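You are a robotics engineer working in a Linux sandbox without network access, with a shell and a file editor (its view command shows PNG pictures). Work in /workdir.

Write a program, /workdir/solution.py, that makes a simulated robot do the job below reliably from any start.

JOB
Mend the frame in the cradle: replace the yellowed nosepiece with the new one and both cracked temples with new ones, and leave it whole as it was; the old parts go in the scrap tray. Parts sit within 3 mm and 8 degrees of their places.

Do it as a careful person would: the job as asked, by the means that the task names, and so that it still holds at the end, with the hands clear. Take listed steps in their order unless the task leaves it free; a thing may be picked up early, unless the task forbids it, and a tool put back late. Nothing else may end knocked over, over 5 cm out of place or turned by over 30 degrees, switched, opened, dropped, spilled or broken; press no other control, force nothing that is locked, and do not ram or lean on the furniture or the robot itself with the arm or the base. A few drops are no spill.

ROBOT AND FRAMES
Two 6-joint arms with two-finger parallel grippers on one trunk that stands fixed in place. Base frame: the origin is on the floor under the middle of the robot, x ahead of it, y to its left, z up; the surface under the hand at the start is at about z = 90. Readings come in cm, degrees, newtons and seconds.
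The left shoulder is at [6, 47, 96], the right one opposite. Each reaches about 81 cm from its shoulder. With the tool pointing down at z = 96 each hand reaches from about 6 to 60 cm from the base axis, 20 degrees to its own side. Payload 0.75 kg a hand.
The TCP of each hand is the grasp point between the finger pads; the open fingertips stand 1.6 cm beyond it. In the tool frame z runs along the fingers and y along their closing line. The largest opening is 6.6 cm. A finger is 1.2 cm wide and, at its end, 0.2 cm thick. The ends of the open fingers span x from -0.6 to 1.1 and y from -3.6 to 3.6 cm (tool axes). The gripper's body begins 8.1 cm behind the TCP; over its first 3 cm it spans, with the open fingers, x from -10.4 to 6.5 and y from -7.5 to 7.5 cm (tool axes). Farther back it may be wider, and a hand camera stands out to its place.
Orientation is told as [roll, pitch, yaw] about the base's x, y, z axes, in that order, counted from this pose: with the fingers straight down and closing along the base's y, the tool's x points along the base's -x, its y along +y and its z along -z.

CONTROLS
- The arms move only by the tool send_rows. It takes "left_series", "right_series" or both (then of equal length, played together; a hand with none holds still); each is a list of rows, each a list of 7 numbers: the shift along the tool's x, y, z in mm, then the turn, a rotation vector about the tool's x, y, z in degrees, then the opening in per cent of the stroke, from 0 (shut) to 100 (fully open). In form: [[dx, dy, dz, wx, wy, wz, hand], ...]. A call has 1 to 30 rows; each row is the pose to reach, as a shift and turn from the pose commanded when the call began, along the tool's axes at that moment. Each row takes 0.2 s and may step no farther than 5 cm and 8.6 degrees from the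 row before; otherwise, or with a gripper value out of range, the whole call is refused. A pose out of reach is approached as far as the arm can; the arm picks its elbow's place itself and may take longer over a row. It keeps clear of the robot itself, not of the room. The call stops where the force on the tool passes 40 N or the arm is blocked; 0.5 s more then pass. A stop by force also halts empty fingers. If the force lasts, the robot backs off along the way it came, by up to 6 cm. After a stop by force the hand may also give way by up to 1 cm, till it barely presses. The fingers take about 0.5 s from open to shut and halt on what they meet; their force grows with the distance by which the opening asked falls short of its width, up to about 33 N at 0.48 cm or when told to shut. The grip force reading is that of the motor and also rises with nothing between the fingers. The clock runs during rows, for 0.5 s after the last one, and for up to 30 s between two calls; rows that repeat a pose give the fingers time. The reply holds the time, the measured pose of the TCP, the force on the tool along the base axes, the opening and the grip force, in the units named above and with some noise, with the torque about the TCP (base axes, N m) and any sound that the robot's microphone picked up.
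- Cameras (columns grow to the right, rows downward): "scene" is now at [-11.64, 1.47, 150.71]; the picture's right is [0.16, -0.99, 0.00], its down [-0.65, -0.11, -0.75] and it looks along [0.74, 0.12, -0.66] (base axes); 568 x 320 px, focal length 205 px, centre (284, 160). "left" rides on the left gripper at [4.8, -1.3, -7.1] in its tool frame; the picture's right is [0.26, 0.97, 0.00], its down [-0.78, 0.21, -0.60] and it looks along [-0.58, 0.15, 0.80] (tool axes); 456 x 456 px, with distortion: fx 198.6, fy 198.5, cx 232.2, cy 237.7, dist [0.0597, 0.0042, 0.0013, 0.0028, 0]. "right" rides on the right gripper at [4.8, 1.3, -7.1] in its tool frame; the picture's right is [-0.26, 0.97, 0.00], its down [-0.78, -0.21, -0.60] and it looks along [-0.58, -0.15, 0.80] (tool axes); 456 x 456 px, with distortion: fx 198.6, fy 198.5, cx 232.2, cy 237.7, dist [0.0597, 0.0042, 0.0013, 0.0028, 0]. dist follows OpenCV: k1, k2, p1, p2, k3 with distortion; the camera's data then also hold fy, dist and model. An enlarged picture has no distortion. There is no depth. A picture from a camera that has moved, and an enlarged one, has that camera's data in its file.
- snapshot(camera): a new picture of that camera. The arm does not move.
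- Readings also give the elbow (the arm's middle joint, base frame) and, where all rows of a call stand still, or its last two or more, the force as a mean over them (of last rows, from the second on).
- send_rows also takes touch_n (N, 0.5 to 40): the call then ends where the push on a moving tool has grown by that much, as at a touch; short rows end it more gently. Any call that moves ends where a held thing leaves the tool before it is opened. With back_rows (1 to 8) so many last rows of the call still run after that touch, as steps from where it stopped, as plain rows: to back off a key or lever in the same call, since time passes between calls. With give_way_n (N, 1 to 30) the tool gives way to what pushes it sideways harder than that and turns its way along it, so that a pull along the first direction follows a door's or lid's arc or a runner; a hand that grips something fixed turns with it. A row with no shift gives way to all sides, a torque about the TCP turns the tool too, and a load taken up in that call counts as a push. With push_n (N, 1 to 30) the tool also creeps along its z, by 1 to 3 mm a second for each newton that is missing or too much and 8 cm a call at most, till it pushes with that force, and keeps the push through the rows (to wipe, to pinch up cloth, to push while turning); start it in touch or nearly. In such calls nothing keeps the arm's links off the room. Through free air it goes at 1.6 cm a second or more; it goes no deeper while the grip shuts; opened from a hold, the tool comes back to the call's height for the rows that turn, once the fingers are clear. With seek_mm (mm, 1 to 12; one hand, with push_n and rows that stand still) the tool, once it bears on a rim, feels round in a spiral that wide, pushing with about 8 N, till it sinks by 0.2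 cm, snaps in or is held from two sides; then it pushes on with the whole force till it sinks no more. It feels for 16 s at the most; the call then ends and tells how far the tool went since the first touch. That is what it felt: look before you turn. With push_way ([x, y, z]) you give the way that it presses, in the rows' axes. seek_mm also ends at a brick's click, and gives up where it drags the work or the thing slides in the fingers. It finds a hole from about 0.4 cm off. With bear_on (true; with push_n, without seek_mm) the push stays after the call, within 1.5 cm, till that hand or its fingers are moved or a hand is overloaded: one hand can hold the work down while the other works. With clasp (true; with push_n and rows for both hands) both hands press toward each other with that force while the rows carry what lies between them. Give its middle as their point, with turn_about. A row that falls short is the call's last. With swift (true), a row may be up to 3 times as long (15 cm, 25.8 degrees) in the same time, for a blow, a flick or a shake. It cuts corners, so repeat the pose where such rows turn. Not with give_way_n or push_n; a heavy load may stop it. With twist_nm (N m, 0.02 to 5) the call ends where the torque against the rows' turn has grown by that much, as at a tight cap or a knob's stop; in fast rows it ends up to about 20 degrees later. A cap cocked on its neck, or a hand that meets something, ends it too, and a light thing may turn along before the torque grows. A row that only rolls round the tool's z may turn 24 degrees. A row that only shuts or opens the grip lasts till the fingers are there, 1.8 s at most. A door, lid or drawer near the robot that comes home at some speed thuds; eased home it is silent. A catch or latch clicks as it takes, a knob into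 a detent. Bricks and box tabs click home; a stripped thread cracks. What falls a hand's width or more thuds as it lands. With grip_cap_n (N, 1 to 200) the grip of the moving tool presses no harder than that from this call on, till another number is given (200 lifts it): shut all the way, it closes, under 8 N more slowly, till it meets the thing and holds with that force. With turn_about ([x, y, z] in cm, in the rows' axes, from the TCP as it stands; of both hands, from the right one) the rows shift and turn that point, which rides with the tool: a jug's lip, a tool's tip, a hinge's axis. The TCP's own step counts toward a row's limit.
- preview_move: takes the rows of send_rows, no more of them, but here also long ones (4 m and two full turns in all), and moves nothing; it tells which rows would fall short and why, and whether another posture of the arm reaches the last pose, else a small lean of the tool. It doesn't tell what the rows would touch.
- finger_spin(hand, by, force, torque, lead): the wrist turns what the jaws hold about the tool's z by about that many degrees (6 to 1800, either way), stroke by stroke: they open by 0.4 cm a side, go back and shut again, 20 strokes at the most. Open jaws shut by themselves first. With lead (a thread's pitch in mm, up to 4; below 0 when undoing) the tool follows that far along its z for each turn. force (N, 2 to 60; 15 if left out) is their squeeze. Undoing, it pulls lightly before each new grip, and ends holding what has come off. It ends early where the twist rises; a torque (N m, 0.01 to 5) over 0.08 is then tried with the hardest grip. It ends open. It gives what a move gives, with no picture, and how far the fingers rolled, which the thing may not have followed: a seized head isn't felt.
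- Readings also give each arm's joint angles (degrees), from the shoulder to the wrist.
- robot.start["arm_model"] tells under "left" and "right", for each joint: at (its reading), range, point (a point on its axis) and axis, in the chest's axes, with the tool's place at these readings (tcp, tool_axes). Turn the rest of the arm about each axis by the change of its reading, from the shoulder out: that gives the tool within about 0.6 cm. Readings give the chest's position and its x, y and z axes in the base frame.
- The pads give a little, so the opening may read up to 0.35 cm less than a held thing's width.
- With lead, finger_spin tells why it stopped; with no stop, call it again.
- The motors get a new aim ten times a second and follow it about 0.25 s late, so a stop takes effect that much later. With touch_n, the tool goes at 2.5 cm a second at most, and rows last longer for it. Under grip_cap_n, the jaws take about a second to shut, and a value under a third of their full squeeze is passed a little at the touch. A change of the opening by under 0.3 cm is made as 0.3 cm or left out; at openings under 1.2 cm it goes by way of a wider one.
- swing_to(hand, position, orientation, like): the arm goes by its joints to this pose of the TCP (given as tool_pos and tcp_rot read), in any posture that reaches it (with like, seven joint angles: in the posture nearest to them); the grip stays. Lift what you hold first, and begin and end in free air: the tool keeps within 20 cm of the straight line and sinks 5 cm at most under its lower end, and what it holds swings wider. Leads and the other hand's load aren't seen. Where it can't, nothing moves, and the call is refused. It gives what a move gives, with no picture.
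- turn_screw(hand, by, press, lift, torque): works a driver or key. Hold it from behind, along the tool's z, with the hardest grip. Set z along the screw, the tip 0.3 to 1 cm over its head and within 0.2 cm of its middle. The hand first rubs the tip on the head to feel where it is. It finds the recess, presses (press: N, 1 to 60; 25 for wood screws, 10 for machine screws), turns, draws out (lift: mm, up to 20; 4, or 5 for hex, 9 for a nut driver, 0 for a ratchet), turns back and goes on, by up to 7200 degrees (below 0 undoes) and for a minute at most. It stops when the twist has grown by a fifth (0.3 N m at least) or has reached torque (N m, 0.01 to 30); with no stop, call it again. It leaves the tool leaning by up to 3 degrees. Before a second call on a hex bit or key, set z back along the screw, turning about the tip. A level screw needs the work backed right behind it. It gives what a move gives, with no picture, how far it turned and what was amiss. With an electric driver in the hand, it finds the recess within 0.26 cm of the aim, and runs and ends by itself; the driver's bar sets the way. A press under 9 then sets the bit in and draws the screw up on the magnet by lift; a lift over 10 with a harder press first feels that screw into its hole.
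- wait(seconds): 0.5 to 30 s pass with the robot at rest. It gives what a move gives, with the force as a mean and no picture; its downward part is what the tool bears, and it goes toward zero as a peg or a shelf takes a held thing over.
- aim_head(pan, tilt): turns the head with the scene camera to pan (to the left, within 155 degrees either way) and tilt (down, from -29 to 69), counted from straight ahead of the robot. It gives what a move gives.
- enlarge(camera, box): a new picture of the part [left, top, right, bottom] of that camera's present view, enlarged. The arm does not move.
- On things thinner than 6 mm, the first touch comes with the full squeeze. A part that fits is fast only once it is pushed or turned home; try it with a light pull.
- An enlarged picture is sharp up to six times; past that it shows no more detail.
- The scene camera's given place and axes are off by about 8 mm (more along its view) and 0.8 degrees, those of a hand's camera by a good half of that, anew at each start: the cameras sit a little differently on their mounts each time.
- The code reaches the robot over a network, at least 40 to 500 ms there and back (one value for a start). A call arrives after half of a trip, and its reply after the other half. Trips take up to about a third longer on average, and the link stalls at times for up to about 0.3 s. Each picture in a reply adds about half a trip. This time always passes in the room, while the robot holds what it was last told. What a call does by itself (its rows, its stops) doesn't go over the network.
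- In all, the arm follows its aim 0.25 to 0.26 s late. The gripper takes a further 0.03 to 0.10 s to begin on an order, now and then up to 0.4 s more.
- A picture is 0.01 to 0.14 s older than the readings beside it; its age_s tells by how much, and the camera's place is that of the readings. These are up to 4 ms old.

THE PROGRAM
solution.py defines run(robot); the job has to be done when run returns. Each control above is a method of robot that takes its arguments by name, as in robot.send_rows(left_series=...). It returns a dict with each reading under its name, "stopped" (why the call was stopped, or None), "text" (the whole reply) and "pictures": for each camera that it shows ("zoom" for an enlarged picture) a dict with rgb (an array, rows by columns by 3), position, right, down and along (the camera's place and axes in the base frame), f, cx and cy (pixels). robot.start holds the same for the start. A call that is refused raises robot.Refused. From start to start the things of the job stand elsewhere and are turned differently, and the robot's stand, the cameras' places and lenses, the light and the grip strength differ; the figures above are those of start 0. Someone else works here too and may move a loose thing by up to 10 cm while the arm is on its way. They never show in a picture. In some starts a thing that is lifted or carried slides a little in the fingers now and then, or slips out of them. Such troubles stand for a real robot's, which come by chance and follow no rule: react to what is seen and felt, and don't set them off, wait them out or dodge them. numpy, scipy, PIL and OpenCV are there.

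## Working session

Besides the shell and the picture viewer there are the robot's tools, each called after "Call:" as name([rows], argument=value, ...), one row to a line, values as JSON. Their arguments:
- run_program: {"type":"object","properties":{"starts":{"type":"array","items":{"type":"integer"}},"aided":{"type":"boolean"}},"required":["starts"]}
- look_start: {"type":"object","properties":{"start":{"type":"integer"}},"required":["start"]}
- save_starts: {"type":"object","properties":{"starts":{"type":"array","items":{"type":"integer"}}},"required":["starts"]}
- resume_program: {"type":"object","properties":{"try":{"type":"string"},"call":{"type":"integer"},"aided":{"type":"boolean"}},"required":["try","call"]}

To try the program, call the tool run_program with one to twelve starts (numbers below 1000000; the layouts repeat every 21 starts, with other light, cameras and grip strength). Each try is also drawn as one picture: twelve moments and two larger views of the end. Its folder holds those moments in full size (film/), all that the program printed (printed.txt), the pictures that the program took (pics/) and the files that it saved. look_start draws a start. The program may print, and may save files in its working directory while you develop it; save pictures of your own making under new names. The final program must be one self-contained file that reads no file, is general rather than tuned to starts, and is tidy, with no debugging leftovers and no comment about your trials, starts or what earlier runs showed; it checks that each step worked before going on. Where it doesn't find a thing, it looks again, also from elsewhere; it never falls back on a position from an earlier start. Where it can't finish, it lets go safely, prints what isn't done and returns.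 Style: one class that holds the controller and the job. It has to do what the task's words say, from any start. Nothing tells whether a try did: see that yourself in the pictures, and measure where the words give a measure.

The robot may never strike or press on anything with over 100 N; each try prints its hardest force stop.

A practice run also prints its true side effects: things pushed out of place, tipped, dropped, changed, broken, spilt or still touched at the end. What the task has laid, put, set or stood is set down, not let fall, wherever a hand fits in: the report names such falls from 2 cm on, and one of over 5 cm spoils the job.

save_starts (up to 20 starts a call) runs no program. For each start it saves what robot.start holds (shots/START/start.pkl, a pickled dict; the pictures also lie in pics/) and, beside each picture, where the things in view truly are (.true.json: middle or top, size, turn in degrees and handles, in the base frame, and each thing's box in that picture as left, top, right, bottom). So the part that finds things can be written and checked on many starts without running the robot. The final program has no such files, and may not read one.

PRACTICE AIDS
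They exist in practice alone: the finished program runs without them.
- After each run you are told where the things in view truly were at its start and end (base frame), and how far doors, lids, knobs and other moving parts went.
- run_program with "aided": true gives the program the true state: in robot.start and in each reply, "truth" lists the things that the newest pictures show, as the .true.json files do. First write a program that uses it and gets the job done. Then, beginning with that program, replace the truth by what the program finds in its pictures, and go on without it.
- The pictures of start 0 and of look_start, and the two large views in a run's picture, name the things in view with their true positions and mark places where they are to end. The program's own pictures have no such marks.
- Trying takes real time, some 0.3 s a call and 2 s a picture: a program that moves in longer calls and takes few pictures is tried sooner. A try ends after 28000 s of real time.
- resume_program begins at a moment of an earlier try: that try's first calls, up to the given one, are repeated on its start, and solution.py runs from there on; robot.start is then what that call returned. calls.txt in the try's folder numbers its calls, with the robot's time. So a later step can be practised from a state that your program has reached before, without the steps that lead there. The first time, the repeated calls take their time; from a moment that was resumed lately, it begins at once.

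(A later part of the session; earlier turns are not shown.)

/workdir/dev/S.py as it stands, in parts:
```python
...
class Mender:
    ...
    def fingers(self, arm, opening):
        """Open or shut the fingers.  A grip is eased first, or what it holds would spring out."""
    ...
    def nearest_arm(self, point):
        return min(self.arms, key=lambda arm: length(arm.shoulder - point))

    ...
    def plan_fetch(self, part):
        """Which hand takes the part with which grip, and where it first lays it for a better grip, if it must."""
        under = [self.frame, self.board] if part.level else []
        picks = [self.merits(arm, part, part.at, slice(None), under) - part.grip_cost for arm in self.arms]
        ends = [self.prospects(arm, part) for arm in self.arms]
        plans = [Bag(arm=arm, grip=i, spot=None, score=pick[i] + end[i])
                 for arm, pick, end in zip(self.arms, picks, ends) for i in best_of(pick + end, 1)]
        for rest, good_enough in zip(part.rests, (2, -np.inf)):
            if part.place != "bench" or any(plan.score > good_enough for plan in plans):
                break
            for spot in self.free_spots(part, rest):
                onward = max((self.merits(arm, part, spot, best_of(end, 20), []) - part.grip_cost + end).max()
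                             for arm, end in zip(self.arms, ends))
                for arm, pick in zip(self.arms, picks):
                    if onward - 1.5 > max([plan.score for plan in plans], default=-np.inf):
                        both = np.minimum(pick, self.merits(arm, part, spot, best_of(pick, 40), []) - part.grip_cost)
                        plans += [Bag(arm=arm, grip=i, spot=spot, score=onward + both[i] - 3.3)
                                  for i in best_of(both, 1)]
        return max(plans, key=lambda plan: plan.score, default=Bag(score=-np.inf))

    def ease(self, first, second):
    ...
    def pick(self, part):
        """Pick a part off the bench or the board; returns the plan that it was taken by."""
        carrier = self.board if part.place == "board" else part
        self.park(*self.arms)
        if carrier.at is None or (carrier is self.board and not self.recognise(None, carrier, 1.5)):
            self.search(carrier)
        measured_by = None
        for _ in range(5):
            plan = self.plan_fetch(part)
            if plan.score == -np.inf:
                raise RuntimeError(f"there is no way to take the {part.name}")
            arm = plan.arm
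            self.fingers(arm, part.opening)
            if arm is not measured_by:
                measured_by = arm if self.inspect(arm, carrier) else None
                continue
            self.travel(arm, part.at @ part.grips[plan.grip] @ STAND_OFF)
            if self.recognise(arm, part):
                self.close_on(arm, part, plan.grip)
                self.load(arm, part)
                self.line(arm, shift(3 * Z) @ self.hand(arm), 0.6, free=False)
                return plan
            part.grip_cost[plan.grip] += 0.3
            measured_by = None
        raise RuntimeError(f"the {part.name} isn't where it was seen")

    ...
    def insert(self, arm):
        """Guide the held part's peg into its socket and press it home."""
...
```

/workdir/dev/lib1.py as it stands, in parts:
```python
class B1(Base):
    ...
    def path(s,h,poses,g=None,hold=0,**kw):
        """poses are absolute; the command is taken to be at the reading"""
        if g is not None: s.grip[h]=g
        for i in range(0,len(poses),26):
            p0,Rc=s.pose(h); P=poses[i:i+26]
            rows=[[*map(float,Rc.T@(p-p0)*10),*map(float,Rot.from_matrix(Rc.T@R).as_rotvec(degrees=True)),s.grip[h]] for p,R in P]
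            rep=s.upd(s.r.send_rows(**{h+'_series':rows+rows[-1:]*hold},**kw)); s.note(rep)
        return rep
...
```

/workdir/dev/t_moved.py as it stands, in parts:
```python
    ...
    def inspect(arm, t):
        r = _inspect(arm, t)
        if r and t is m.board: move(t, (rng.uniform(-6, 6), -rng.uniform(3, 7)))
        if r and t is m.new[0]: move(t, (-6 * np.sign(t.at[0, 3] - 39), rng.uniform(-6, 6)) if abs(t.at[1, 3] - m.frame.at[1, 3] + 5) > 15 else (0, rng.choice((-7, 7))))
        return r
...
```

```bash
cd /workdir && cat src/d_core.py; cat dev/t_moved.py; cat dev/mk.sh
```

```text
# ------------------------------------------------------------------------------- the job


class Mender:
    """The controller and the job.  A step that goes wrong raises RuntimeError and is tried again."""

    def __init__(self, robot):
        self.robot = robot
        self.now = dict(robot.start)
        self.lenses = dict(robot.start["pictures"])
        self.sounds = ""
        self.left, self.right = self.arms = [arm_model(name) for name in ("left", "right")]
        for arm, other in zip(self.arms, self.arms[::-1]):
            arm.other, arm.believed = other, arm_model(arm.name)
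            arm.doubt = np.diag(np.square([1.5, 1, 1.2, 3, 2, 2, 1, 1, 0.3]))   # of errors and shoulder
            arm.checked_at = self.joints(arm)       # joint angles at the last measurement
            arm.mount = np.eye(4)                   # error of the camera's place in the hand
            arm.calibrated = False
            arm.slack = SLACK.copy()
            arm.lead = np.zeros(6)                  # how far each joint's command is ahead
            arm.opening = STROKE
            arm.load = None                         # the part in the hand
        self.frame, self.tray, self.board = spectacle_frame(), scrap_tray(), spares_board()
        self.old = [temple("cracked left temple", "pale blue", "left"),
                    temple("cracked right temple", "pale blue", "right"), nosepiece("yellowed nosepiece", "yellow")]
        self.new = [nosepiece("new nosepiece", "white"),
                    temple("new right temple", "blue", "right"), temple("new left temple", "blue", "left")]
        self.parts = self.old + self.new
        for part, place in zip(self.parts, ("seat", "seat", "seat", "bench", "board", "board")):
            part.place, part.scrap = place, place == "seat"
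        self.bench = Bag(name="bench", at=shift(BENCH * Z), bulk=[span(15, 100, -90, 90, -10, 0)])
        self.clutter = Bag(name="clutter", at=shift(BENCH * Z), bulk=[span(24, 100, -90, 90, 0, 16)])

    # ---- readings

    def call(self, control, **arguments):
        reply = getattr(self.robot, control)(**arguments)
        self.now.update(reply)
        self.sounds += "".join(line for line in reply["text"].splitlines() if line.startswith("heard"))
        for arm in self.arms:
            if arm.load and self.gap(arm) < EMPTY:
                part = self.unload(arm, "bench")
                if part.scrap and self.over_tray(part):
                    part.place = "tray"
                part.at, arm.lead = None, np.zeros(6) if reply.get("stopped") else arm.lead
                raise RuntimeError(f"the {part.name} slipped out of the {arm.name} hand")
        return reply

    def reading(self, arm):
        R = Rotation.from_euler("xyz", self.now[arm.name + "_tcp_rot"], degrees=True).as_matrix()
        return pose(R @ FINGERS_DOWN, self.now[arm.name + "_tool_pos"])

    def joints(self, arm):
        return joints_for(arm.believed, self.reading(arm))

    def hand(self, arm):
        return hand_at(arm, self.joints(arm))

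    def gap(self, arm):
        return self.now[arm.name + "_finger_gap"]

    def held(self, arm):
        """The pose of the part in a hand."""
        return self.hand(arm) @ arm.load.in_hand

    def load(self, arm, part):
        """Count a part as held; a temple squares up between the pads."""
        part.in_hand = inv(self.hand(arm)) @ part.at
        if not part.top:
            part.in_hand = part.in_hand @ pose(about(Z, (heading(part.in_hand[1]) + 45) % 90 - 45))
        arm.load, part.at, part.level, part.place, part.handled, part.not_at = part, None, 0, "hand", True, []

    def unload(self, arm, place):
        part = arm.load
        part.at, part.place, arm.load = self.held(arm), place, None
        return part

    def seat(self, part):
        return self.frame.at @ SEATS[part.seat]

    def over_tray(self, part):
        return (np.abs(put(inv(self.tray.at) @ part.at, part.middle)) < TRAY_INSIDE.max(0))[:2].all()

    # ---- motion

    def send(self, arm, steps, **options):
        """Rows to poses that are given in the axes of the hand's last command."""
        share = float(100 * arm.opening / STROKE)
        rows = [[*map(float, T[:3, 3] * 10), *map(float, angle(T)), share] for T in steps]
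        return self.call("send_rows", **{arm.name + "_series": rows}, **options)

    def command(self, arm, aims, **options):
        """Command these joint angles in turn; tells whether nothing stopped them."""
        last = self.joints(arm) + arm.lead
        aims = np.concatenate([self.between(arm, a, b, 1.3) for a, b in zip([last, *aims], aims)])
        for rows in np.array_split(aims, (len(aims) + 29) // 30):
            steps, last = inv(hand_at(arm.believed, last)) @ hand_at(arm.believed, rows), rows[-1]
            if self.send(arm, steps, **options)["stopped"]:
                arm.lead = np.zeros(6)
                return False
            arm.lead = last - self.joints(arm)
        return True

    def play(self, arm, path, free=True, **options):
        """Follow joint angles, commanding each joint ahead by its dead band, which free moves learn."""
        for part in np.array_split(path, (len(path) + 26) // 27):
            begin, before = self.joints(arm), arm.lead
            lead, anchor, aims = before, begin, []
            for q in part:
                moves = np.abs(q - anchor) > (0.04, 0.04, 0.05, 0.1, 0.1, 0.1)
                lead = np.where(moves, np.sign(q - anchor) * arm.slack, lead)
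                anchor = np.where(moves, q, anchor)
                aims.append(anchor + lead)
            if not self.command(arm, aims, **options):
                return False
            end = self.joints(arm)
            went = (end - begin) * np.sign(lead) > 0.15
            if free and np.abs(end - begin).max() < 12:
                short = np.clip((anchor - end) * np.sign(lead), -0.5, 0.5)
                turned = went & (lead * before < -0.8 * arm.slack ** 2)
                arm.slack = np.clip(arm.slack + 0.15 * turned * short, 0.4 * SLACK, 2 * SLACK)
            arm.lead = np.clip(np.where(went, lead * 2, arm.lead), -arm.slack, arm.slack)
        return True

    def line(self, arm, goal, step=1.5, **options):
        """Move straight to a pose."""
        T = self.hand(arm)
        way, swing = goal[:3, 3] - T[:3, 3], angle(goal @ inv(T))
        t = np.linspace(0, 1, int(max(length(way) / step, length(swing) / 4)) + 2)[1:, None]
        poses = pose(turn(t * swing) @ T[:3, :3], T[:3, 3] + t * way)
        return self.play(arm, joints_for(arm, np.array([within_reach(arm, T) for T in poses])), **options)

    def settle(self, arm, goal, within, tries=2):
        """Move straight to a pose and correct until the fingertips are there."""
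        for _ in range(tries):
            if not self.line(arm, goal):
                raise RuntimeError(f"the {arm.name} hand was stopped on its way")
            miss = length(put(self.hand(arm), FINGERTIP) - put(goal, FINGERTIP))
            if miss < within:
                return
        if miss > within + 0.5:
            raise RuntimeError(f"the {arm.name} hand doesn't get to its place")

    def reach_with(self, arm, joints, point, goal):
        """The change of some joints that takes a point of the hand nearest to the goal, and their levers."""
        here = put(self.hand(arm), point)
        lever = levers(arm, self.joints(arm), here)[:3] * joints
        return np.linalg.solve(lever.T @ lever + 0.001 * np.eye(6), lever.T @ (goal - here)), lever

    def trim(self, arm, point, goal, within, later=0):
        """Correct sideways with the wrist while the big joints rest, since their jerks are the larger.

        What the joints in later can do is left for them.
        """
        self.command(arm, [self.joints(arm) + arm.lead * WRIST_JOINTS])
        self.misses = []  #DEV
        for _ in range(8):
            arm.lead *= WRIST_JOINTS
            change, lever = self.reach_with(arm, WRIST_JOINTS + later, point, goal)
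            self.misses.append(length(lever[:2] @ (change * WRIST_JOINTS)))  #DEV
            if length(lever[:2] @ (change * WRIST_JOINTS)) < within:
                return
            self.play(arm, [self.joints(arm) + change * WRIST_JOINTS])

    def descend(self, arm, T, beyond):
        """Go down to a pose or a touch; the joints' friction alone can pass for a light one."""
        for touch, near_enough in (4, 0.25), (8, 0.25), (14, 0.65):
            if put(self.hand(arm), FINGERTIP)[2] > put(T, FINGERTIP)[2] + near_enough:
                self.line(arm, shift(-beyond * Z) @ T, 0.4, free=False, touch_n=touch)

    def bear(self, arm, goal, point, force, rows=2):
        """Hold a pose and wind the joints up so that a point exerts the force."""
        q, begin = joints_for(arm, within_reach(arm, goal)), self.joints(arm) + arm.lead
        wind = np.degrees(force @ levers(arm, q, put(goal, point))[:3]) / STIFFNESS
        return self.command(arm, np.linspace(begin, q + wind, rows + 1)[1:])

    def fingers(self, arm, opening):
        """Open or shut the fingers.  A grip is eased first, or what it holds would spring out."""
        if opening != arm.opening:
            holding = arm.opening == 0 and self.gap(arm) > EMPTY
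            for cap in (8, 1) if holding else ():
                self.send(arm, [np.eye(4)] * 2, grip_cap_n=cap)
            arm.opening = opening
            self.send(arm, [np.eye(4)] * 2, grip_cap_n=1 if holding else 200)

    # ---- keeping clear

    def body(self, arm, opening=None):
        """The boxes of a hand, of its fingertips and of its load, in the hand's axes."""
        opening = self.gap(arm) if opening is None else opening
        load = placed(arm.load.in_hand, arm.load.bulk) if arm.load else []
        return hand_shape(arm, opening) + fingertip_shape(opening) + load

    def bulk(self, arm, T=None, opening=None):
        """The boxes of a hand and its forearm in the room."""
        forearm, T = links_at(arm, self.joints(arm) if T is None else joints_for(arm, T))
        return placed(T, self.body(arm, opening)) + [put(forearm, FOREARM_SHAPE)]

    def room(self, *without):
        return boxes_of(others([self.bench, self.clutter, self.frame, self.tray, self.board, *self.parts], without))

    def gaps(self, arm, q, body, room):
        """The clearance of the hand and its forearm at each row of joint angles."""
        forearm, T = links_at(arm, q)
        axis = put(forearm, np.outer(np.arange(0, FOREARM + 1, 3), Z))
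        return np.minimum(clearance(body, T, room), distance(axis, room) - 3.5)

    def free_space(self, arm, poses, body, room, moves=()):
        """The clearance at each pose; -inf where it, or a move from it, is out of reach."""
        gaps = np.full(len(poses), -np.inf)
        if len(poses):
            good = np.min([reserve(arm, shift(move) @ poses) for move in (0 * Z, *moves)], 0) > 1
            if good.any():
                gaps[good] = self.gaps(arm, joints_for(arm, poses[good]), solid(body), solid(room))
        return gaps

    def between(self, arm, a, b, pace=1):
        """Joint angles from a to b in steps that make good rows."""
        T = hand_at(arm, np.linspace(a, b, 9))
        way = length(np.diff(T[:, :3, 3], axis=0)).max()
        swing = max(length(angle(U @ inv(V))) for U, V in zip(T[1:], T))
        return np.linspace(a, b, int(8 / pace * max(way / 2.8, swing / 6, np.abs(b - a).max() / 64)) + 2)[1:]

    def route(self, arm, goal, margin, sideways):
        """Joint angles of a way to the goal that keeps the margin, except near its ends."""
        body, room = solid(self.body(arm)), solid(self.room() + self.bulk(arm.other))
        ends = np.array([self.joints(arm), joints_for(arm, goal)])
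        poses, tight = hand_at(arm, ends), self.gaps(arm, ends, body, room)
        known = {}

        def free(a, b):
            if (*a, *b) not in known:
                q = np.linspace(a, b, 2 * len(self.between(arm, a, b)) + 1)
                away = length(hand_at(arm, q)[:, None, :3, 3] - poses[:, :3, 3])
                need = np.minimum((tight - 0.2 + 0.04 * margin * away).min(1), margin)
                known[(*a, *b)] = (self.gaps(arm, q, body, room) >= need).all()
            return known[(*a, *b)]

        stops = []
        for q, T in zip(ends, poses):
            inward = (arm.shoulder - T[:3, 3]) * (1, 1, 0) / length(arm.shoulder - T[:3, 3])
            aside = [0 * Z, 9 * inward] + [sideways * v for v in (X, -X, Y, -Y) if sideways]
            near = np.array([shift(up * Z - back * T[:3, 2] + way) @ T
                             for up, back, way in product((0, 5, 11, 19), (0, 5, 11), aside)])[1:]
            stops.append([q, *joints_for(arm, near[reserve(arm, near) > -3])])
        ways = [np.array([ends[0], a, b, ends[1]]) for a, b in product(*stops)]
        for way in sorted(ways, key=lambda w: length(np.diff(w, axis=0) * (3, 3, 2, 1, 1, 0.5)).sum()):
            if free(*way[:2]) and free(*way[2:]) and free(*way[1:3]):
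                return np.concatenate([self.between(arm, a, b) for a, b in zip(way, way[1:])])
        return None

    def travel(self, arm, goal):
        """Go to a pose in free air round everything that is known."""
        for margin, sideways in (3.5, 0), (2.2, 0), (2.2, 4), (1.2, 2):
            path = self.route(arm, goal, margin, sideways)
            if path is not None:
                if not self.play(arm, path):
                    raise RuntimeError(f"the {arm.name} arm was stopped on its way")
                return
        raise RuntimeError(f"the {arm.name} arm has no free way")

    def park(self, *arms):
        """Take the hands out of the way and out of the head's view."""
        for arm in arms:
            T = pose(pointing(-45 * arm.side, 10), (26, 38 * arm.side, BENCH + 28))
            if length(self.hand(arm)[:3, 3] - T[:3, 3]) > 6:
                self.travel(arm, T)
def test(robot):
    m = Mender(robot); done = set(); rng = np.random.default_rng(int(abs(robot.start['left_tool_pos'][0]) * 100))
    def move(t, v):
        if t.name in done or t.at is None: return
        done.add(t.name); c = put(t.at, t.marks.mean(0)) * (1, 1, 0)
        m.note(t, Bag(share=1, count=99, T=shift(c + (*v, 0)) @ pose(about(Z, rng.uniform(-15, 15))) @ shift(-c) @ t.at)); print('FAKE', t.name, v)
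    _discard, _inspect = m.discard, m.inspect
    def discard(arm): move(m.tray, (rng.uniform(-5, 3), -rng.uniform(3, 5) if rng.random() < .5 else rng.uniform(5, 8))); _discard(arm)
    def inspect(arm, t):
        r = _inspect(arm, t)
        if r and t is m.board: move(t, (rng.uniform(-6, 6), -rng.uniform(3, 7)))
        if r and t is m.new[0]: move(t, (-6 * np.sign(t.at[0, 3] - 39), rng.uniform(-6, 6)) if abs(t.at[1, 3] - m.frame.at[1, 3] + 5) > 15 else (0, rng.choice((-7, 7))))
        return r
    m.discard, m.inspect = discard, inspect
    m.mend()
cd /workdir
cat src/a_geo.py src/b_shapes.py src/c_vision.py src/d_core.py $(ls src/[e-y]_*.py 2>/dev/null) dev/hooks.py > solution.py; cp solution.py dev/S.py
if [ -n "$1" ]; then python3 -c "
import json,glob
print('STATE = %r' % json.load(open(glob.glob('/workdir/runs/$1*/states.json')[0]))['$2'])" >> solution.py; fi
cat >> solution.py
```

```bash
cd /workdir && cp -r src dev/src_056 && python3 - <<'E'
import sys; sys.path.insert(0,'dev'); from ed import *
sub(G, '''            plan = self.plan_fetch(part)
            if plan.score == -np.inf:
                raise RuntimeError(f"there is no way to take the {part.name}")
            arm = plan.arm
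            self.fingers(arm, part.opening)
            if arm is not measured_by:
                measured_by = arm if self.inspect(arm, carrier) else None
                continue
''', '''            plan = self.plan_fetch(part)
            arm = plan.arm
            self.fingers(arm, part.opening)
            if arm is not measured_by:
                measured_by = arm if self.inspect(arm, carrier) else None
                continue
            if plan.score == -np.inf:
                raise RuntimeError(f"there is no way to take the {part.name}")
''')
sub(F, '''        return max(plans, key=lambda plan: plan.score, default=Bag(score=-np.inf))
''', '''        no_way = Bag(arm=self.nearest_arm(part.at[:3, 3]), score=-np.inf)
        return max(plans, key=lambda plan: plan.score, default=no_way)
''')
E
grep -n "def best_of" -A6 src/*.py; bash dev/mk.sh < dev/t_moved.py; python3 -c "import solution"; cat src/a_geo.py
```

```text
src/a_geo.py:70:def best_of(merit, count):
src/a_geo.py-71-    """The indices of the highest merits, leaving out the impossible."""
src/a_geo.py-72-    return [i for i in np.argsort(-merit)[:count] if merit[i] > -np.inf]
src/a_geo.py-73-
src/a_geo.py-74-
src/a_geo.py-75-def spread_out(poses, merit, count):
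src/a_geo.py-76-    """The best few poses that aren't much alike."""
"""Mend the spectacle frame in the cradle: a new nosepiece and two new temples.

Lengths are in cm, angles in degrees, poses are 4 x 4 matrices.  The motors' readings are
off by centimetres and degrees, so every hand measures its own error against the work with
its camera before it touches anything.
"""
from contextlib import suppress
from itertools import islice, product
from types import SimpleNamespace as Bag

import cv2
import numpy as np
from scipy.ndimage import percentile_filter
from scipy.spatial.transform import Rotation

# ------------------------------------------------------------------------------ poses

X, Y, Z = np.eye(3)


def turn(vector):
    """Rotation matrices of rotation vectors."""
    vector = np.asarray(vector, float)
    matrix = Rotation.from_rotvec(vector.reshape(-1, 3), degrees=True).as_matrix()
    return matrix.reshape(vector.shape + (3,))


def about(axis, degrees):
    return turn(np.multiply.outer(degrees, axis))


def angle(R):
    return Rotation.from_matrix(R[:3, :3]).as_rotvec(degrees=True)


def pose(R=np.eye(3), p=(0, 0, 0)):
    T = np.zeros(np.broadcast_shapes(np.shape(R)[:-2], np.shape(p)[:-1]) + (4, 4))
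    T[..., :3, :3], T[..., :3, 3], T[..., 3, 3] = R, p, 1
    return T


def shift(p):
    return pose(p=p)


def inv(T):
    return np.linalg.inv(T)


def put(T, points):
    """The points as the pose, or each of a stack of poses, places them."""
    points = np.asarray(points, float)
    place = T[:3, 3] if T.ndim == 2 else T[:, None, :3, 3]
    return points @ np.swapaxes(T[..., :3, :3], -1, -2) + place


def length(v):
    return np.linalg.norm(v, axis=-1)


def heading(v):
    return np.degrees(np.arctan2(v[..., 1], v[..., 0]))


def lean(T):
    """How far the z axis of a pose is from upright."""
    return np.degrees(np.arccos(np.clip(T[..., 2, 2], -1, 1)))


def best_of(merit, count):
    """The indices of the highest merits, leaving out the impossible."""
    return [i for i in np.argsort(-merit)[:count] if merit[i] > -np.inf]


def spread_out(poses, merit, count):
    """The best few poses that aren't much alike."""
    chosen = []
    while len(chosen) < count and (merit > -np.inf).any():
        chosen.append(poses[merit.argmax()])
        unlike = length(put(poses, -8 * Z[None])[:, 0] - put(chosen[-1], -8 * Z))
        merit = np.where(unlike > 3.5, merit, -np.inf)
    return chosen


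# ------------------------------------------------------------------------------- arms

UPPER_ARM, FOREARM, WRIST, CRANK = 30.594, 30.0, 19.98, 11.31
REACH = 60.3                                            # from the shoulder to the wrist
LOWEST = np.array([-170, -95, 12, -168, 12, -170])
HIGHEST = np.array([170, 66, 160, 168, 120, 170])
SLACK = np.array([0.3, 0.65, 0.3, 0.25, 0.2, 0.25])     # half the dead band of each joint
STIFFNESS = np.array([135, 340, 400, 88, 130, 40])      # of each joint, N cm per degree
SHOULDER_JOINT, WRIST_JOINTS = np.array([(0, 1, 0, 0, 0, 0), (0, 0, 0, 1, 1, 0)])
STROKE, EMPTY = 6.6, 0.12                               # openings of the fingers
FINGERTIP = np.array([0.33, 0, 1.6])
FINGERS_DOWN = np.diag([-1.0, 1, -1])
STAND_OFF = shift(-3.5 * Z)                             # from a grip back along the fingers


def arm_model(name):
    """An arm as the robot believes it; the shoulder's place and the joints' errors are learnt."""
    side = 1 if name == "left" else -1
    axes = [(0.256 * side, 0.967, 0), (-0.776, 0.205 * side, -0.597), (-0.577, 0.153 * side, 0.802)]
    return Bag(name=name, side=side, shoulder=np.array([6, 47 * side, 96.0]), error=np.zeros(6),
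               camera=pose(np.transpose(axes), (4.8, -1.3 * side, -7.1)))


def pointing(yaw, tilt, spin=0):
    """Hand axes: the fingers lean by tilt towards yaw and are rolled by spin."""
    return about(Z, yaw) @ about(-Y, tilt) @ FINGERS_DOWN @ about(Z, spin)


def tips_at(point, R, depth=0):
    """The hand's pose whose fingertips reach past the point by depth."""
    return pose(R, point) @ shift(np.multiply.outer(depth, Z) - FINGERTIP)


def tips_on(point, R):
    """The hand's pose whose shut fingertips stand on the point with their lowest corner."""
    return pose(R, point) @ shift(np.multiply.outer(np.clip(3 * R[..., 2, 0], -0.45, 0.45), X) - FINGERTIP)


def joints_for(arm, T):
    """Inverse kinematics; a pose out of reach gives a straight elbow."""
    R = T[..., :3, :3]
    w = T[..., :3, 3] - WRIST * R[..., 2] - arm.shoulder
    cosine = ((w * w).sum(-1) - UPPER_ARM ** 2 - FOREARM ** 2) / (2 * UPPER_ARM * FOREARM)
    bend = np.arccos(np.clip(cosine, -1, 1))
    lift = np.arctan2(length(w[..., :2]), w[..., 2]) - np.arctan2(
        FOREARM * np.sin(bend), UPPER_ARM + FOREARM * np.cos(bend))
    lift, bend = np.degrees(lift), np.degrees(bend)
    M = np.swapaxes(about(Z, heading(w)) @ about(Y, lift + bend), -1, -2) @ R
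    roll = heading(M[..., 2, :2] * (-1, 1))
    q = [heading(w), lift - CRANK, bend + CRANK, heading(M[..., 2]), lean(M), roll]
    return np.stack(q, -1) - arm.error


def links_at(arm, q):
    """Forward kinematics: the poses of the forearm (at the elbow) and of the hand."""
    q = np.moveaxis(q + arm.error, -1, 0)
    waist = about(Z, q[0])
    elbow = arm.shoulder + UPPER_ARM * (waist @ about(Y, q[1] + CRANK))[..., 2]
    forearm = waist @ about(Y, q[1] + q[2]) @ about(Z, q[3])
    R = forearm @ about(Y, q[4]) @ about(Z, q[5])
    return pose(forearm, elbow), pose(R, elbow + FOREARM * forearm[..., 2] + WRIST * R[..., 2])


def hand_at(arm, q):
    return links_at(arm, q)[1]


def levers(arm, q, point):
    """Per degree of each joint: the shift of a point that rides with the hand, and the turn."""
    moves = hand_at(arm, q + 0.01 * np.eye(6)) @ inv(hand_at(arm, q))
    return np.array([np.r_[put(T, point) - point, angle(T)] for T in moves]).T * 100


def reserve(arm, T):
    """Degrees that the hand may lean before a joint's limit or the end of its reach; below zero beyond."""
    q = joints_for(arm, T)
    stretch = length(T[..., :3, 3] - WRIST * T[..., :3, 2] - arm.shoulder)
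    return np.minimum(np.minimum(q - LOWEST, HIGHEST - q).min(-1), np.degrees((REACH - stretch) / WRIST))


def within_reach(arm, T):
    """The pose, leant about the fingertips by as little as brings it within the arm's reach."""
    tip = put(T, FINGERTIP)
    wrist, shoulder = put(T, -WRIST * Z) - tip, arm.shoulder - tip
    cosines = np.array([wrist @ shoulder, (wrist @ wrist + shoulder @ shoulder - REACH ** 2) / 2])
    now, most = np.degrees(np.arccos(np.clip(cosines / length(wrist) / length(shoulder), -1, 1)))
    axis = np.cross(wrist, shoulder)
    return shift(tip) @ pose(about(axis / length(axis), max(now - most, 0))) @ shift(-tip) @ T


# ------------------------------------------------------------------- solids and clearance

CORNERS = np.array(list(product((-1.0, 1.0), repeat=3)))
SQUARE = CORNERS[::2]
BEVELS = np.array([v / length(v) for v in (CORNERS[1:] + 1) / 2])
EDGES = [(i, i | bit) for i in range(8) for bit in (1, 2, 4) if not i & bit]
FACES = np.array([[i for i in range(8) if bool(i & bit) == side][:3]
                  for bit in (1, 2, 4) for side in (False, True)])


def rounded(corners, bevel):
    """Points on a box whose edges are rounded."""
    return (corners[:, None] + CORNERS[:, None] * (BEVELS * 1.04 - 1) * bevel).reshape(-1, 3) if bevel else corners


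def block(middle, size, bevel=0, R=np.eye(3)):
    """The corners of a box."""
    return rounded(CORNERS * size / 2, bevel) @ R.T + middle


def span(x0, x1, y0, y1, z0, z1, bevel=0):
    low, high = np.array([x0, y0, z0]), np.array([x1, y1, z1])
    return block((low + high) / 2, high - low, bevel)


def wedge(back, front, bevel=0):
    """Corners between two rectangles, each given as x0, x1, y0, y1, z."""
    return rounded(np.array([(r[i], r[2 + j], r[4]) for i in (0, 1) for j in (0, 1) for r in (back, front)]), bevel)


def placed(T, pieces):
    return [put(T, piece) for piece in pieces]


def solid(boxes):
    """Six-sided boxes as their planes, their corners and points along their edges."""
    boxes = np.array(boxes)
    a, b, c = np.moveaxis(boxes[:, FACES], 2, 0)
    normal = np.cross(b - a, c - a)
    normal *= (np.sign(((a - boxes.mean(1)[:, None]) * normal).sum(2)) / length(normal))[..., None]
    planes = np.concatenate([normal, -(normal * a).sum(2, keepdims=True)], 2)
    edges = [np.linspace(box[i], box[j], int(min(length(box[i] - box[j]), 20) / 1.1) + 2)[1:-1]
             for box in boxes for i, j in EDGES]
    corners = boxes.reshape(-1, 3)
    return Bag(planes=planes.swapaxes(0, 1).astype("f4"), corners=corners,
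               points=np.concatenate(edges + [corners]))


def distance(points, body):
    """The least distance of each row of points from a solid."""
    points = points.astype("f4")
    outside = points @ body.planes[0, :, :3].T + body.planes[0, :, 3]
    for plane in body.planes[1:]:
        np.maximum(outside, points @ plane[:, :3].T + plane[:, 3], out=outside)
    return outside.min((-1, -2))


def clearance(mover, poses, room):
    """The gap between the room and a solid at each of its poses."""
    chunks = np.array_split(poses, len(poses) // 40 + 1)
    return np.concatenate([np.minimum(distance(put(T, mover.points), room),
                                      distance(put(inv(T), room.corners), mover)) for T in chunks])


def blocked(a, b, body):
    """Whether the lines from the points a to the points b pass through a solid."""
    fa, fb = (np.einsum("...i,fmi->...fm", p.astype("f4"), body.planes[..., :3]) + body.planes[..., 3]
              for p in np.broadcast_arrays(a, b))
    t = fa / np.where(fa == fb, 1, fa - fb)
    enter = np.where(fa > 0, np.where(fb > 0, 2, t), 0).max(-2)
    return (enter < np.where(fb > 0, t, 1).min(-2)).any(-1)


def fingertip_shape(gap):
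    finger = wedge((-1.85, 1.75, 0.43, 2.15, -3), (-0.17, 0.83, 0, 0.15, 1.6)) + gap / 2 * Y
    return [finger, finger * (1, -1, 1)]


def hand_shape(arm, gap):
    """Everything of a hand behind its fingertips."""
    root = wedge((-2.8, 3, 0.4, 2.5, -7.5), (-1.85, 1.75, 0.43, 2.15, -3)) + gap / 2 * Y
    lens = -1.4 * arm.side
    return [root, root * (1, -1, 1),
            span(-2.6, 3.3, -7.6, 7.6, -10.4, -7.5), span(-3.7, 1.5, -2.1, 2.1, -14, -10),
            span(-10.7, -3.5, -2.3, 2.3, -14.4, -9.8), span(-2.8, 2.8, -3, 3, -22.5, -14),
            span(3.3, 6.6, lens - 1.3, lens + 1.3, -9.5, -6.9)]


FOREARM_SHAPE = span(-3, 3, -3, 3, 0, FOREARM + 2)
```

Call:
run_program(starts=[206,207,208])

```text
start 206: the program ran to its end; ended at 720 s after 383 calls; force stops 0; side effects: none; picture: runs/057_start206/film.png
truly, at the start (base frame, cm): glasses front middle [40.0, 14.0, 91.8], turned -90.0 degrees; new temple middle [41.3, -5.8, 97.9], turned -89.0 degrees; new temple middle [41.4, -10.6, 97.9], turned -89.0 degrees; yellowed nosepiece middle [40.2, 14.0, 92.6], turned -90.0 degrees; cracked temple middle [39.9, 20.4, 98.9], turned -90.0 degrees; cracked temple middle [39.9, 7.7, 98.9], turned -90.0 degrees; scrap tray top [39.5, 32.5, 90.4], turned -90.0 degrees; scrap tray middle [39.5, 32.5, 91.7], turned -90.0 degrees; optical screwdriver middle [54.7, 32.4, 90.5], turned -84.0 degrees; black glasses case lid middle [57.0, 51.0, 94.6], turned to -0.0 degrees (shut 0.0, open 105.0); glasses case middle [57.0, 51.0, 91.4], turned -90.0 degrees; nose pad pliers middle [64.7, 23.1, 90.5], turned 80.0 degrees; nose pad pliers arm middle [66.7, 22.4, 90.5], turned to -0.0 degrees (shut 0.0, open 25.0); right bench top drawer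 middle [41.6, 13.0, 77.3], slid to -0.0 (shut 0.0, open 29.0); blue round glasses left temple middle [55.4, 0.5, 92.9], turned to 0.0 degrees (shut 85.0, open 0.0); frame warmer mode dial middle [73.8, 46.0, 95.8], turned to 0.0 degrees (shut 0.0, open 100.0)
truly, at the end (base frame, cm): glasses front middle [40.0, 14.1, 91.8], turned -91.0 degrees; new nosepiece middle [40.2, 14.1, 92.6], turned -90.0 degrees; new temple middle [40.0, 20.4, 98.9], turned -91.0 degrees; new temple middle [39.8, 7.7, 98.9], turned -90.0 degrees; yellowed nosepiece middle [39.1, 33.0, 91.3], turned 76.0 degrees; cracked temple middle [40.2, 32.3, 90.6], turned -106.0 degrees; cracked temple middle [40.1, 35.8, 90.9], turned 151.0 degrees; scrap tray top [39.4, 33.1, 90.4], turned -90.0 degrees; scrap tray middle [39.4, 33.1, 91.7], turned -90.0 degrees; optical screwdriver middle [54.7, 32.4, 90.5], turned -84.0 degrees; black glasses case lid middle [57.0, 51.0, 94.6], turned to -0.0 degrees (shut 0.0, open 105.0); spares board middle [37.6, -8.3, 91.7], turned -90.0 degrees; glasses case middle [57.0, 51.0, 91.4], turned -90.0 degrees
truly, parts that move: black glasses case lid turns from 0 (shut) to 105 (open) degrees: -0 at the start, -0 to -0 on the way, -0 at the end; nose pad pliers arm turns from 0 (shut) to 25 (open) degrees: -0 at the start, -0 to -0 on the way, -0 at the end; right bench top drawer slides from 0 (shut) to 290 (open) mm: -0 at the start, -0 to -0 on the way, -0 at the end; blue round glasses left temple turns from 85 (shut) to 0 (open) degrees: 0 at the start, 0 to 0 on the way, 0 at the end; frame warmer mode dial turns from 0 (shut) to 100 (open) degrees: 0 at the start, 0 to 0 on the way, 0 at the end; right bench third drawer slides from 0 (shut) to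 290 (open) mm: 0 at the start, 0 to 0 on the way, 0 at the end; blue round glasses right temple turns from 85 (shut) to 0 (open) degrees: 0 at the start, 0 to 0 on the way, 0 at the end
FAKE scrap tray (2.436829632587953, -4.966455803801161)
FAKE new nosepiece (0, np.int64(-7))
FAKE spares board (-5.099366683547771, -6.048422878944857)

start 207: the program ran to its end; ended at 627 s after 383 calls; force stops 0; side effects: none; picture: runs/057_start207/film.png
truly, at the start (base frame, cm): glasses front middle [40.0, 19.0, 91.8], turned -90.0 degrees; new nosepiece middle [34.5, -7.3, 90.6], turned -108.0 degrees; new temple middle [41.6, 5.4, 97.9], turned -97.0 degrees; new temple middle [41.0, 0.6, 97.9], turned -97.0 degrees; yellowed nosepiece middle [40.2, 19.0, 92.6], turned -90.0 degrees; cracked temple middle [39.9, 25.4, 98.9], turned -90.0 degrees; cracked temple middle [39.9, 12.7, 98.9], turned -90.0 degrees; scrap tray top [39.5, 37.5, 90.4], turned -90.0 degrees; scrap tray middle [39.5, 37.5, 91.7], turned -90.0 degrees; optical screwdriver middle [54.7, 37.4, 90.5], turned -84.0 degrees; spares board middle [37.7, 3.5, 91.7], turned -97.0 degrees; black glasses case lid middle [57.0, 56.0, 94.6], turned to -0.0 degrees (shut 0.0, open 105.0); nose pad pliers middle [64.7, 28.1, 90.5], turned 80.0 degrees; blue round glasses left temple middle [55.4, 5.5, 92.9], turned to 0.0 degrees (shut 85.0, open 0.0); glasses case middle [57.0, 56.0, 91.4], turned -90.0 degrees; right bench top drawer middle [41.6, 18.0, 77.3], slid to -0.0 (shut 0.0, open 29.0)
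truly, at the end (base frame, cm): glasses front middle [40.0, 18.9, 91.8], turned -90.0 degrees; new nosepiece middle [40.2, 18.9, 92.6], turned -90.0 degrees; new temple middle [39.9, 25.3, 98.9], turned -90.0 degrees; new temple middle [39.9, 12.6, 98.9], turned -90.0 degrees; yellowed nosepiece middle [39.7, 37.6, 91.1], turned 89.0 degrees; cracked temple middle [39.1, 37.6, 90.6], turned -97.0 degrees; cracked temple middle [39.7, 40.3, 90.9], turned -105.0 degrees; scrap tray top [39.6, 37.6, 90.4], turned -90.0 degrees; scrap tray middle [39.6, 37.6, 91.7], turned -90.0 degrees; optical screwdriver middle [54.7, 37.4, 90.5], turned -84.0 degrees; black glasses case lid middle [57.0, 56.0, 94.6], turned to -0.0 degrees (shut 0.0, open 105.0)
truly, parts that move: black glasses case lid turns from 0 (shut) to 105 (open) degrees: -0 at the start, -0 to -0 on the way, -0 at the end; blue round glasses left temple turns from 85 (shut) to 0 (open) degrees: 0 at the start, 0 to 0 on the way, 0 at the end; right bench top drawer slides from 0 (shut) to 290 (open) mm: -0 at the start, -0 to -0 on the way, -0 at the end; right bench third drawer slides from 0 (shut) to 290 (open) mm: 0 at the start, 0 to 0 on the way, 0 at the end; blue round glasses right temple turns from 85 (shut) to 0 (open) degrees: 0 at the start, 0 to 0 on the way, 0 at the end; nose pad pliers arm turns from 0 (shut) to 25 (open) degrees: -0 at the start, -0 to -0 on the way, -0 at the end; frame warmer mode dial turns from 0 (shut) to 100 (open) degrees: 0 at the start, 0 to 0 on the way, 0 at the end
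FAKE scrap tray (0.9955963452094059, 6.453092455298439)
FAKE new nosepiece (np.float64(6.0), -5.644323983402687)
FAKE spares board (1.794430516903045, -5.781416213304421)

start 208: the program ran to its end; ended at 993 s after 542 calls; force stops 0; side effects: mend board on the floor; mend right on the floor; picture: runs/057_start208/film.png
truly, at the start (base frame, cm): glasses front middle [40.0, 9.0, 91.8], turned -90.0 degrees; new nosepiece middle [49.5, 4.2, 90.6], turned 10.0 degrees; new temple middle [40.2, -10.1, 97.9], turned -98.0 degrees; new temple middle [39.6, -14.9, 97.9], turned -98.0 degrees; yellowed nosepiece middle [40.2, 9.0, 92.6], turned -90.0 degrees; cracked temple middle [39.9, 15.3, 98.9], turned -90.0 degrees; cracked temple middle [39.9, 2.6, 98.9], turned -90.0 degrees; scrap tray top [39.5, 27.5, 90.4], turned -90.0 degrees; scrap tray middle [39.5, 27.5, 91.7], turned -90.0 degrees; optical screwdriver middle [54.7, 27.4, 90.5], turned -84.0 degrees; spares board middle [36.4, -12.0, 91.7], turned -98.0 degrees; right bench top drawer middle [41.6, 8.0, 77.3], slid to -0.0 (shut 0.0, open 29.0); blue round glasses left temple middle [55.4, -4.5, 92.9], turned to 0.0 degrees (shut 85.0, open 0.0); nose pad pliers middle [64.7, 18.1, 90.5], turned 80.0 degrees; nose pad pliers arm middle [66.7, 17.4, 90.5], turned to -0.0 degrees (shut 0.0, open 25.0); black glasses case lid middle [57.0, 46.0, 94.6], turned to -0.0 degrees (shut 0.0, open 105.0)
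truly, at the end (base frame, cm): glasses front middle [40.0, 8.9, 91.8], turned -90.0 degrees; new nosepiece middle [40.2, 8.9, 92.6], turned -90.0 degrees; new temple middle [46.2, -3.7, 90.2], turned 179.0 degrees; yellowed nosepiece middle [39.7, 27.7, 91.1], turned 90.0 degrees; cracked temple middle [39.1, 27.6, 90.6], turned -99.0 degrees; cracked temple middle [39.5, 30.2, 90.9], turned -105.0 degrees; scrap tray top [39.6, 27.7, 90.4], turned -90.0 degrees; scrap tray middle [39.6, 27.7, 91.7], turned -90.0 degrees; black glasses case lid middle [57.0, 46.0, 94.6], turned to -0.0 degrees (shut 0.0, open 105.0); optical screwdriver middle [54.7, 27.4, 90.5], turned -84.0 degrees; glasses case middle [57.0, 46.0, 91.4], turned -90.0 degrees
truly, parts that move: right bench top drawer slides from 0 (shut) to 290 (open) mm: -0 at the start, -0 to -0 on the way, -0 at the end; blue round glasses left temple turns from 85 (shut) to 0 (open) degrees: 0 at the start, 0 to 0 on the way, 0 at the end; nose pad pliers arm turns from 0 (shut) to 25 (open) degrees: -0 at the start, -0 to -0 on the way, -0 at the end; black glasses case lid turns from 0 (shut) to 105 (open) degrees: -0 at the start, -0 to -0 on the way, -0 at the end; right bench third drawer slides from 0 (shut) to 290 (open) mm: 0 at the start, 0 to 0 on the way, 0 at the end; blue round glasses right temple turns from 85 (shut) to 0 (open) degrees: 0 at the start, 0 to 0 on the way, 0 at the end; frame warmer mode dial turns from 0 (shut) to 100 (open) degrees: 0 at the start, 0 to 0 on the way, 0 at the end
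FAKE scrap tray (-1.934653199883317, -3.7626598298678475)
FAKE new nosepiece (0, np.int64(7))
the new nosepiece isn't where it was seen
FAKE spares board (-0.06543859852206424, -6.935904176287346)
there is no way to take the new left temple
there is no way to take the new left temple
there is no way to take the new left temple
there is no way to take the new left temple
the spares board isn't found
the spares board isn't found
the spares board isn't found
the spares board isn't found
Not done: the new right temple isn't fitted.
Not done: the new left temple isn't fitted.
```

```bash
cd /workdir && ls runs/057_start208 && grep -n "" runs/057_start208/log.txt | sed -n 1,400p | cut -c1-200 | grep -n -i -E "pick|inspect|fake|recogn|board|temple" | tail -60
```

```text
calls.txt
film
film.png
held252.pkl
held257.pkl
held262.pkl
held273.pkl
held279.pkl
held286.pkl
log.txt
now.pkl
pics
printed.txt
sight252.jpg
sight257.jpg
sight262.jpg
sight273.jpg
sight279.jpg
sight286.jpg
solution.py
states.json
297:297:  note 382 spares board False 0.00 0 None
298:298:  note 383 spares board False 0.00 0 None
299:299:  note 384 spares board False 0.00 0 None
300:300:  note 385 spares board False 0.00 0 None
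301:301:  note 386 spares board False 0.00 0 None
302:302:  note 387 spares board False 0.00 0 None
303:303:  note 388 spares board False 0.00 0 None
304:304:  note 389 spares board False 0.00 0 None
305:305:  note 390 spares board False 0.00 0 None
306:306:  note 391 spares board False 0.00 0 None
308:308:  note 393 spares board False 0.00 0 None
310:310:  note 395 spares board False 0.00 0 None
313:313:  note 399 spares board False 0.00 0 None
315:315:  note 401 spares board False 0.00 0 None
318:318:  note 404 spares board False 0.00 0 None
320:320:  note 406 spares board False 0.00 0 None
323:323:  note 409 spares board False 0.00 0 None
325:325:  note 411 spares board False 0.00 0 None
328:328:  note 414 spares board False 0.00 0 None
330:330:  note 416 spares board False 0.00 0 None
331:331:!! the spares board isn't found
335:335:  note 422 spares board False 0.00 0 None
336:336:  note 423 spares board False 0.00 0 None
337:337:  note 424 spares board False 0.00 0 None
338:338:  note 425 spares board False 0.00 0 None
339:339:  note 426 spares board False 0.00 0 None
340:340:  note 427 spares board False 0.00 0 None
341:341:  note 428 spares board False 0.00 0 None
342:342:  note 429 spares board False 0.00 0 None
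343:343:  note 430 spares board False 0.00 0 None
344:344:  note 431 spares board False 0.00 0 None
345:345:  note 432 spares board False 0.00 0 None
347:347:  note 434 spares board False 0.00 0 None
349:349:  note 436 spares board False 0.00 0 None
352:352:  note 439 spares board False 0.00 0 None
354:354:  note 441 spares board False 0.00 0 None
357:357:  note 444 spares board False 0.00 0 None
359:359:  note 446 spares board False 0.00 0 None
362:362:  note 449 spares board False 0.00 0 None
364:364:  note 451 spares board False 0.00 0 None
367:367:  note 454 spares board False 0.00 0 None
369:369:  note 456 spares board False 0.00 0 None
370:370:!! the spares board isn't found
374:374:  note 462 spares board False 0.00 0 None
375:375:  note 463 spares board False 0.00 0 None
376:376:  note 464 spares board False 0.00 0 None
377:377:  note 465 spares board False 0.00 0 None
378:378:  note 466 spares board False 0.00 0 None
379:379:  note 467 spares board False 0.00 0 None
380:380:  note 468 spares board False 0.00 0 None
381:381:  note 469 spares board False 0.00 0 None
382:382:  note 470 spares board False 0.00 0 None
383:383:  note 471 spares board False 0.00 0 None
384:384:  note 472 spares board False 0.00 0 None
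386:386:  note 474 spares board False 0.00 0 None
388:388:  note 476 spares board False 0.00 0 None
391:391:  note 479 spares board False 0.00 0 None
393:393:  note 481 spares board False 0.00 0 None
396:396:  note 484 spares board False 0.00 0 None
398:398:  note 486 spares board False 0.00 0 None
```

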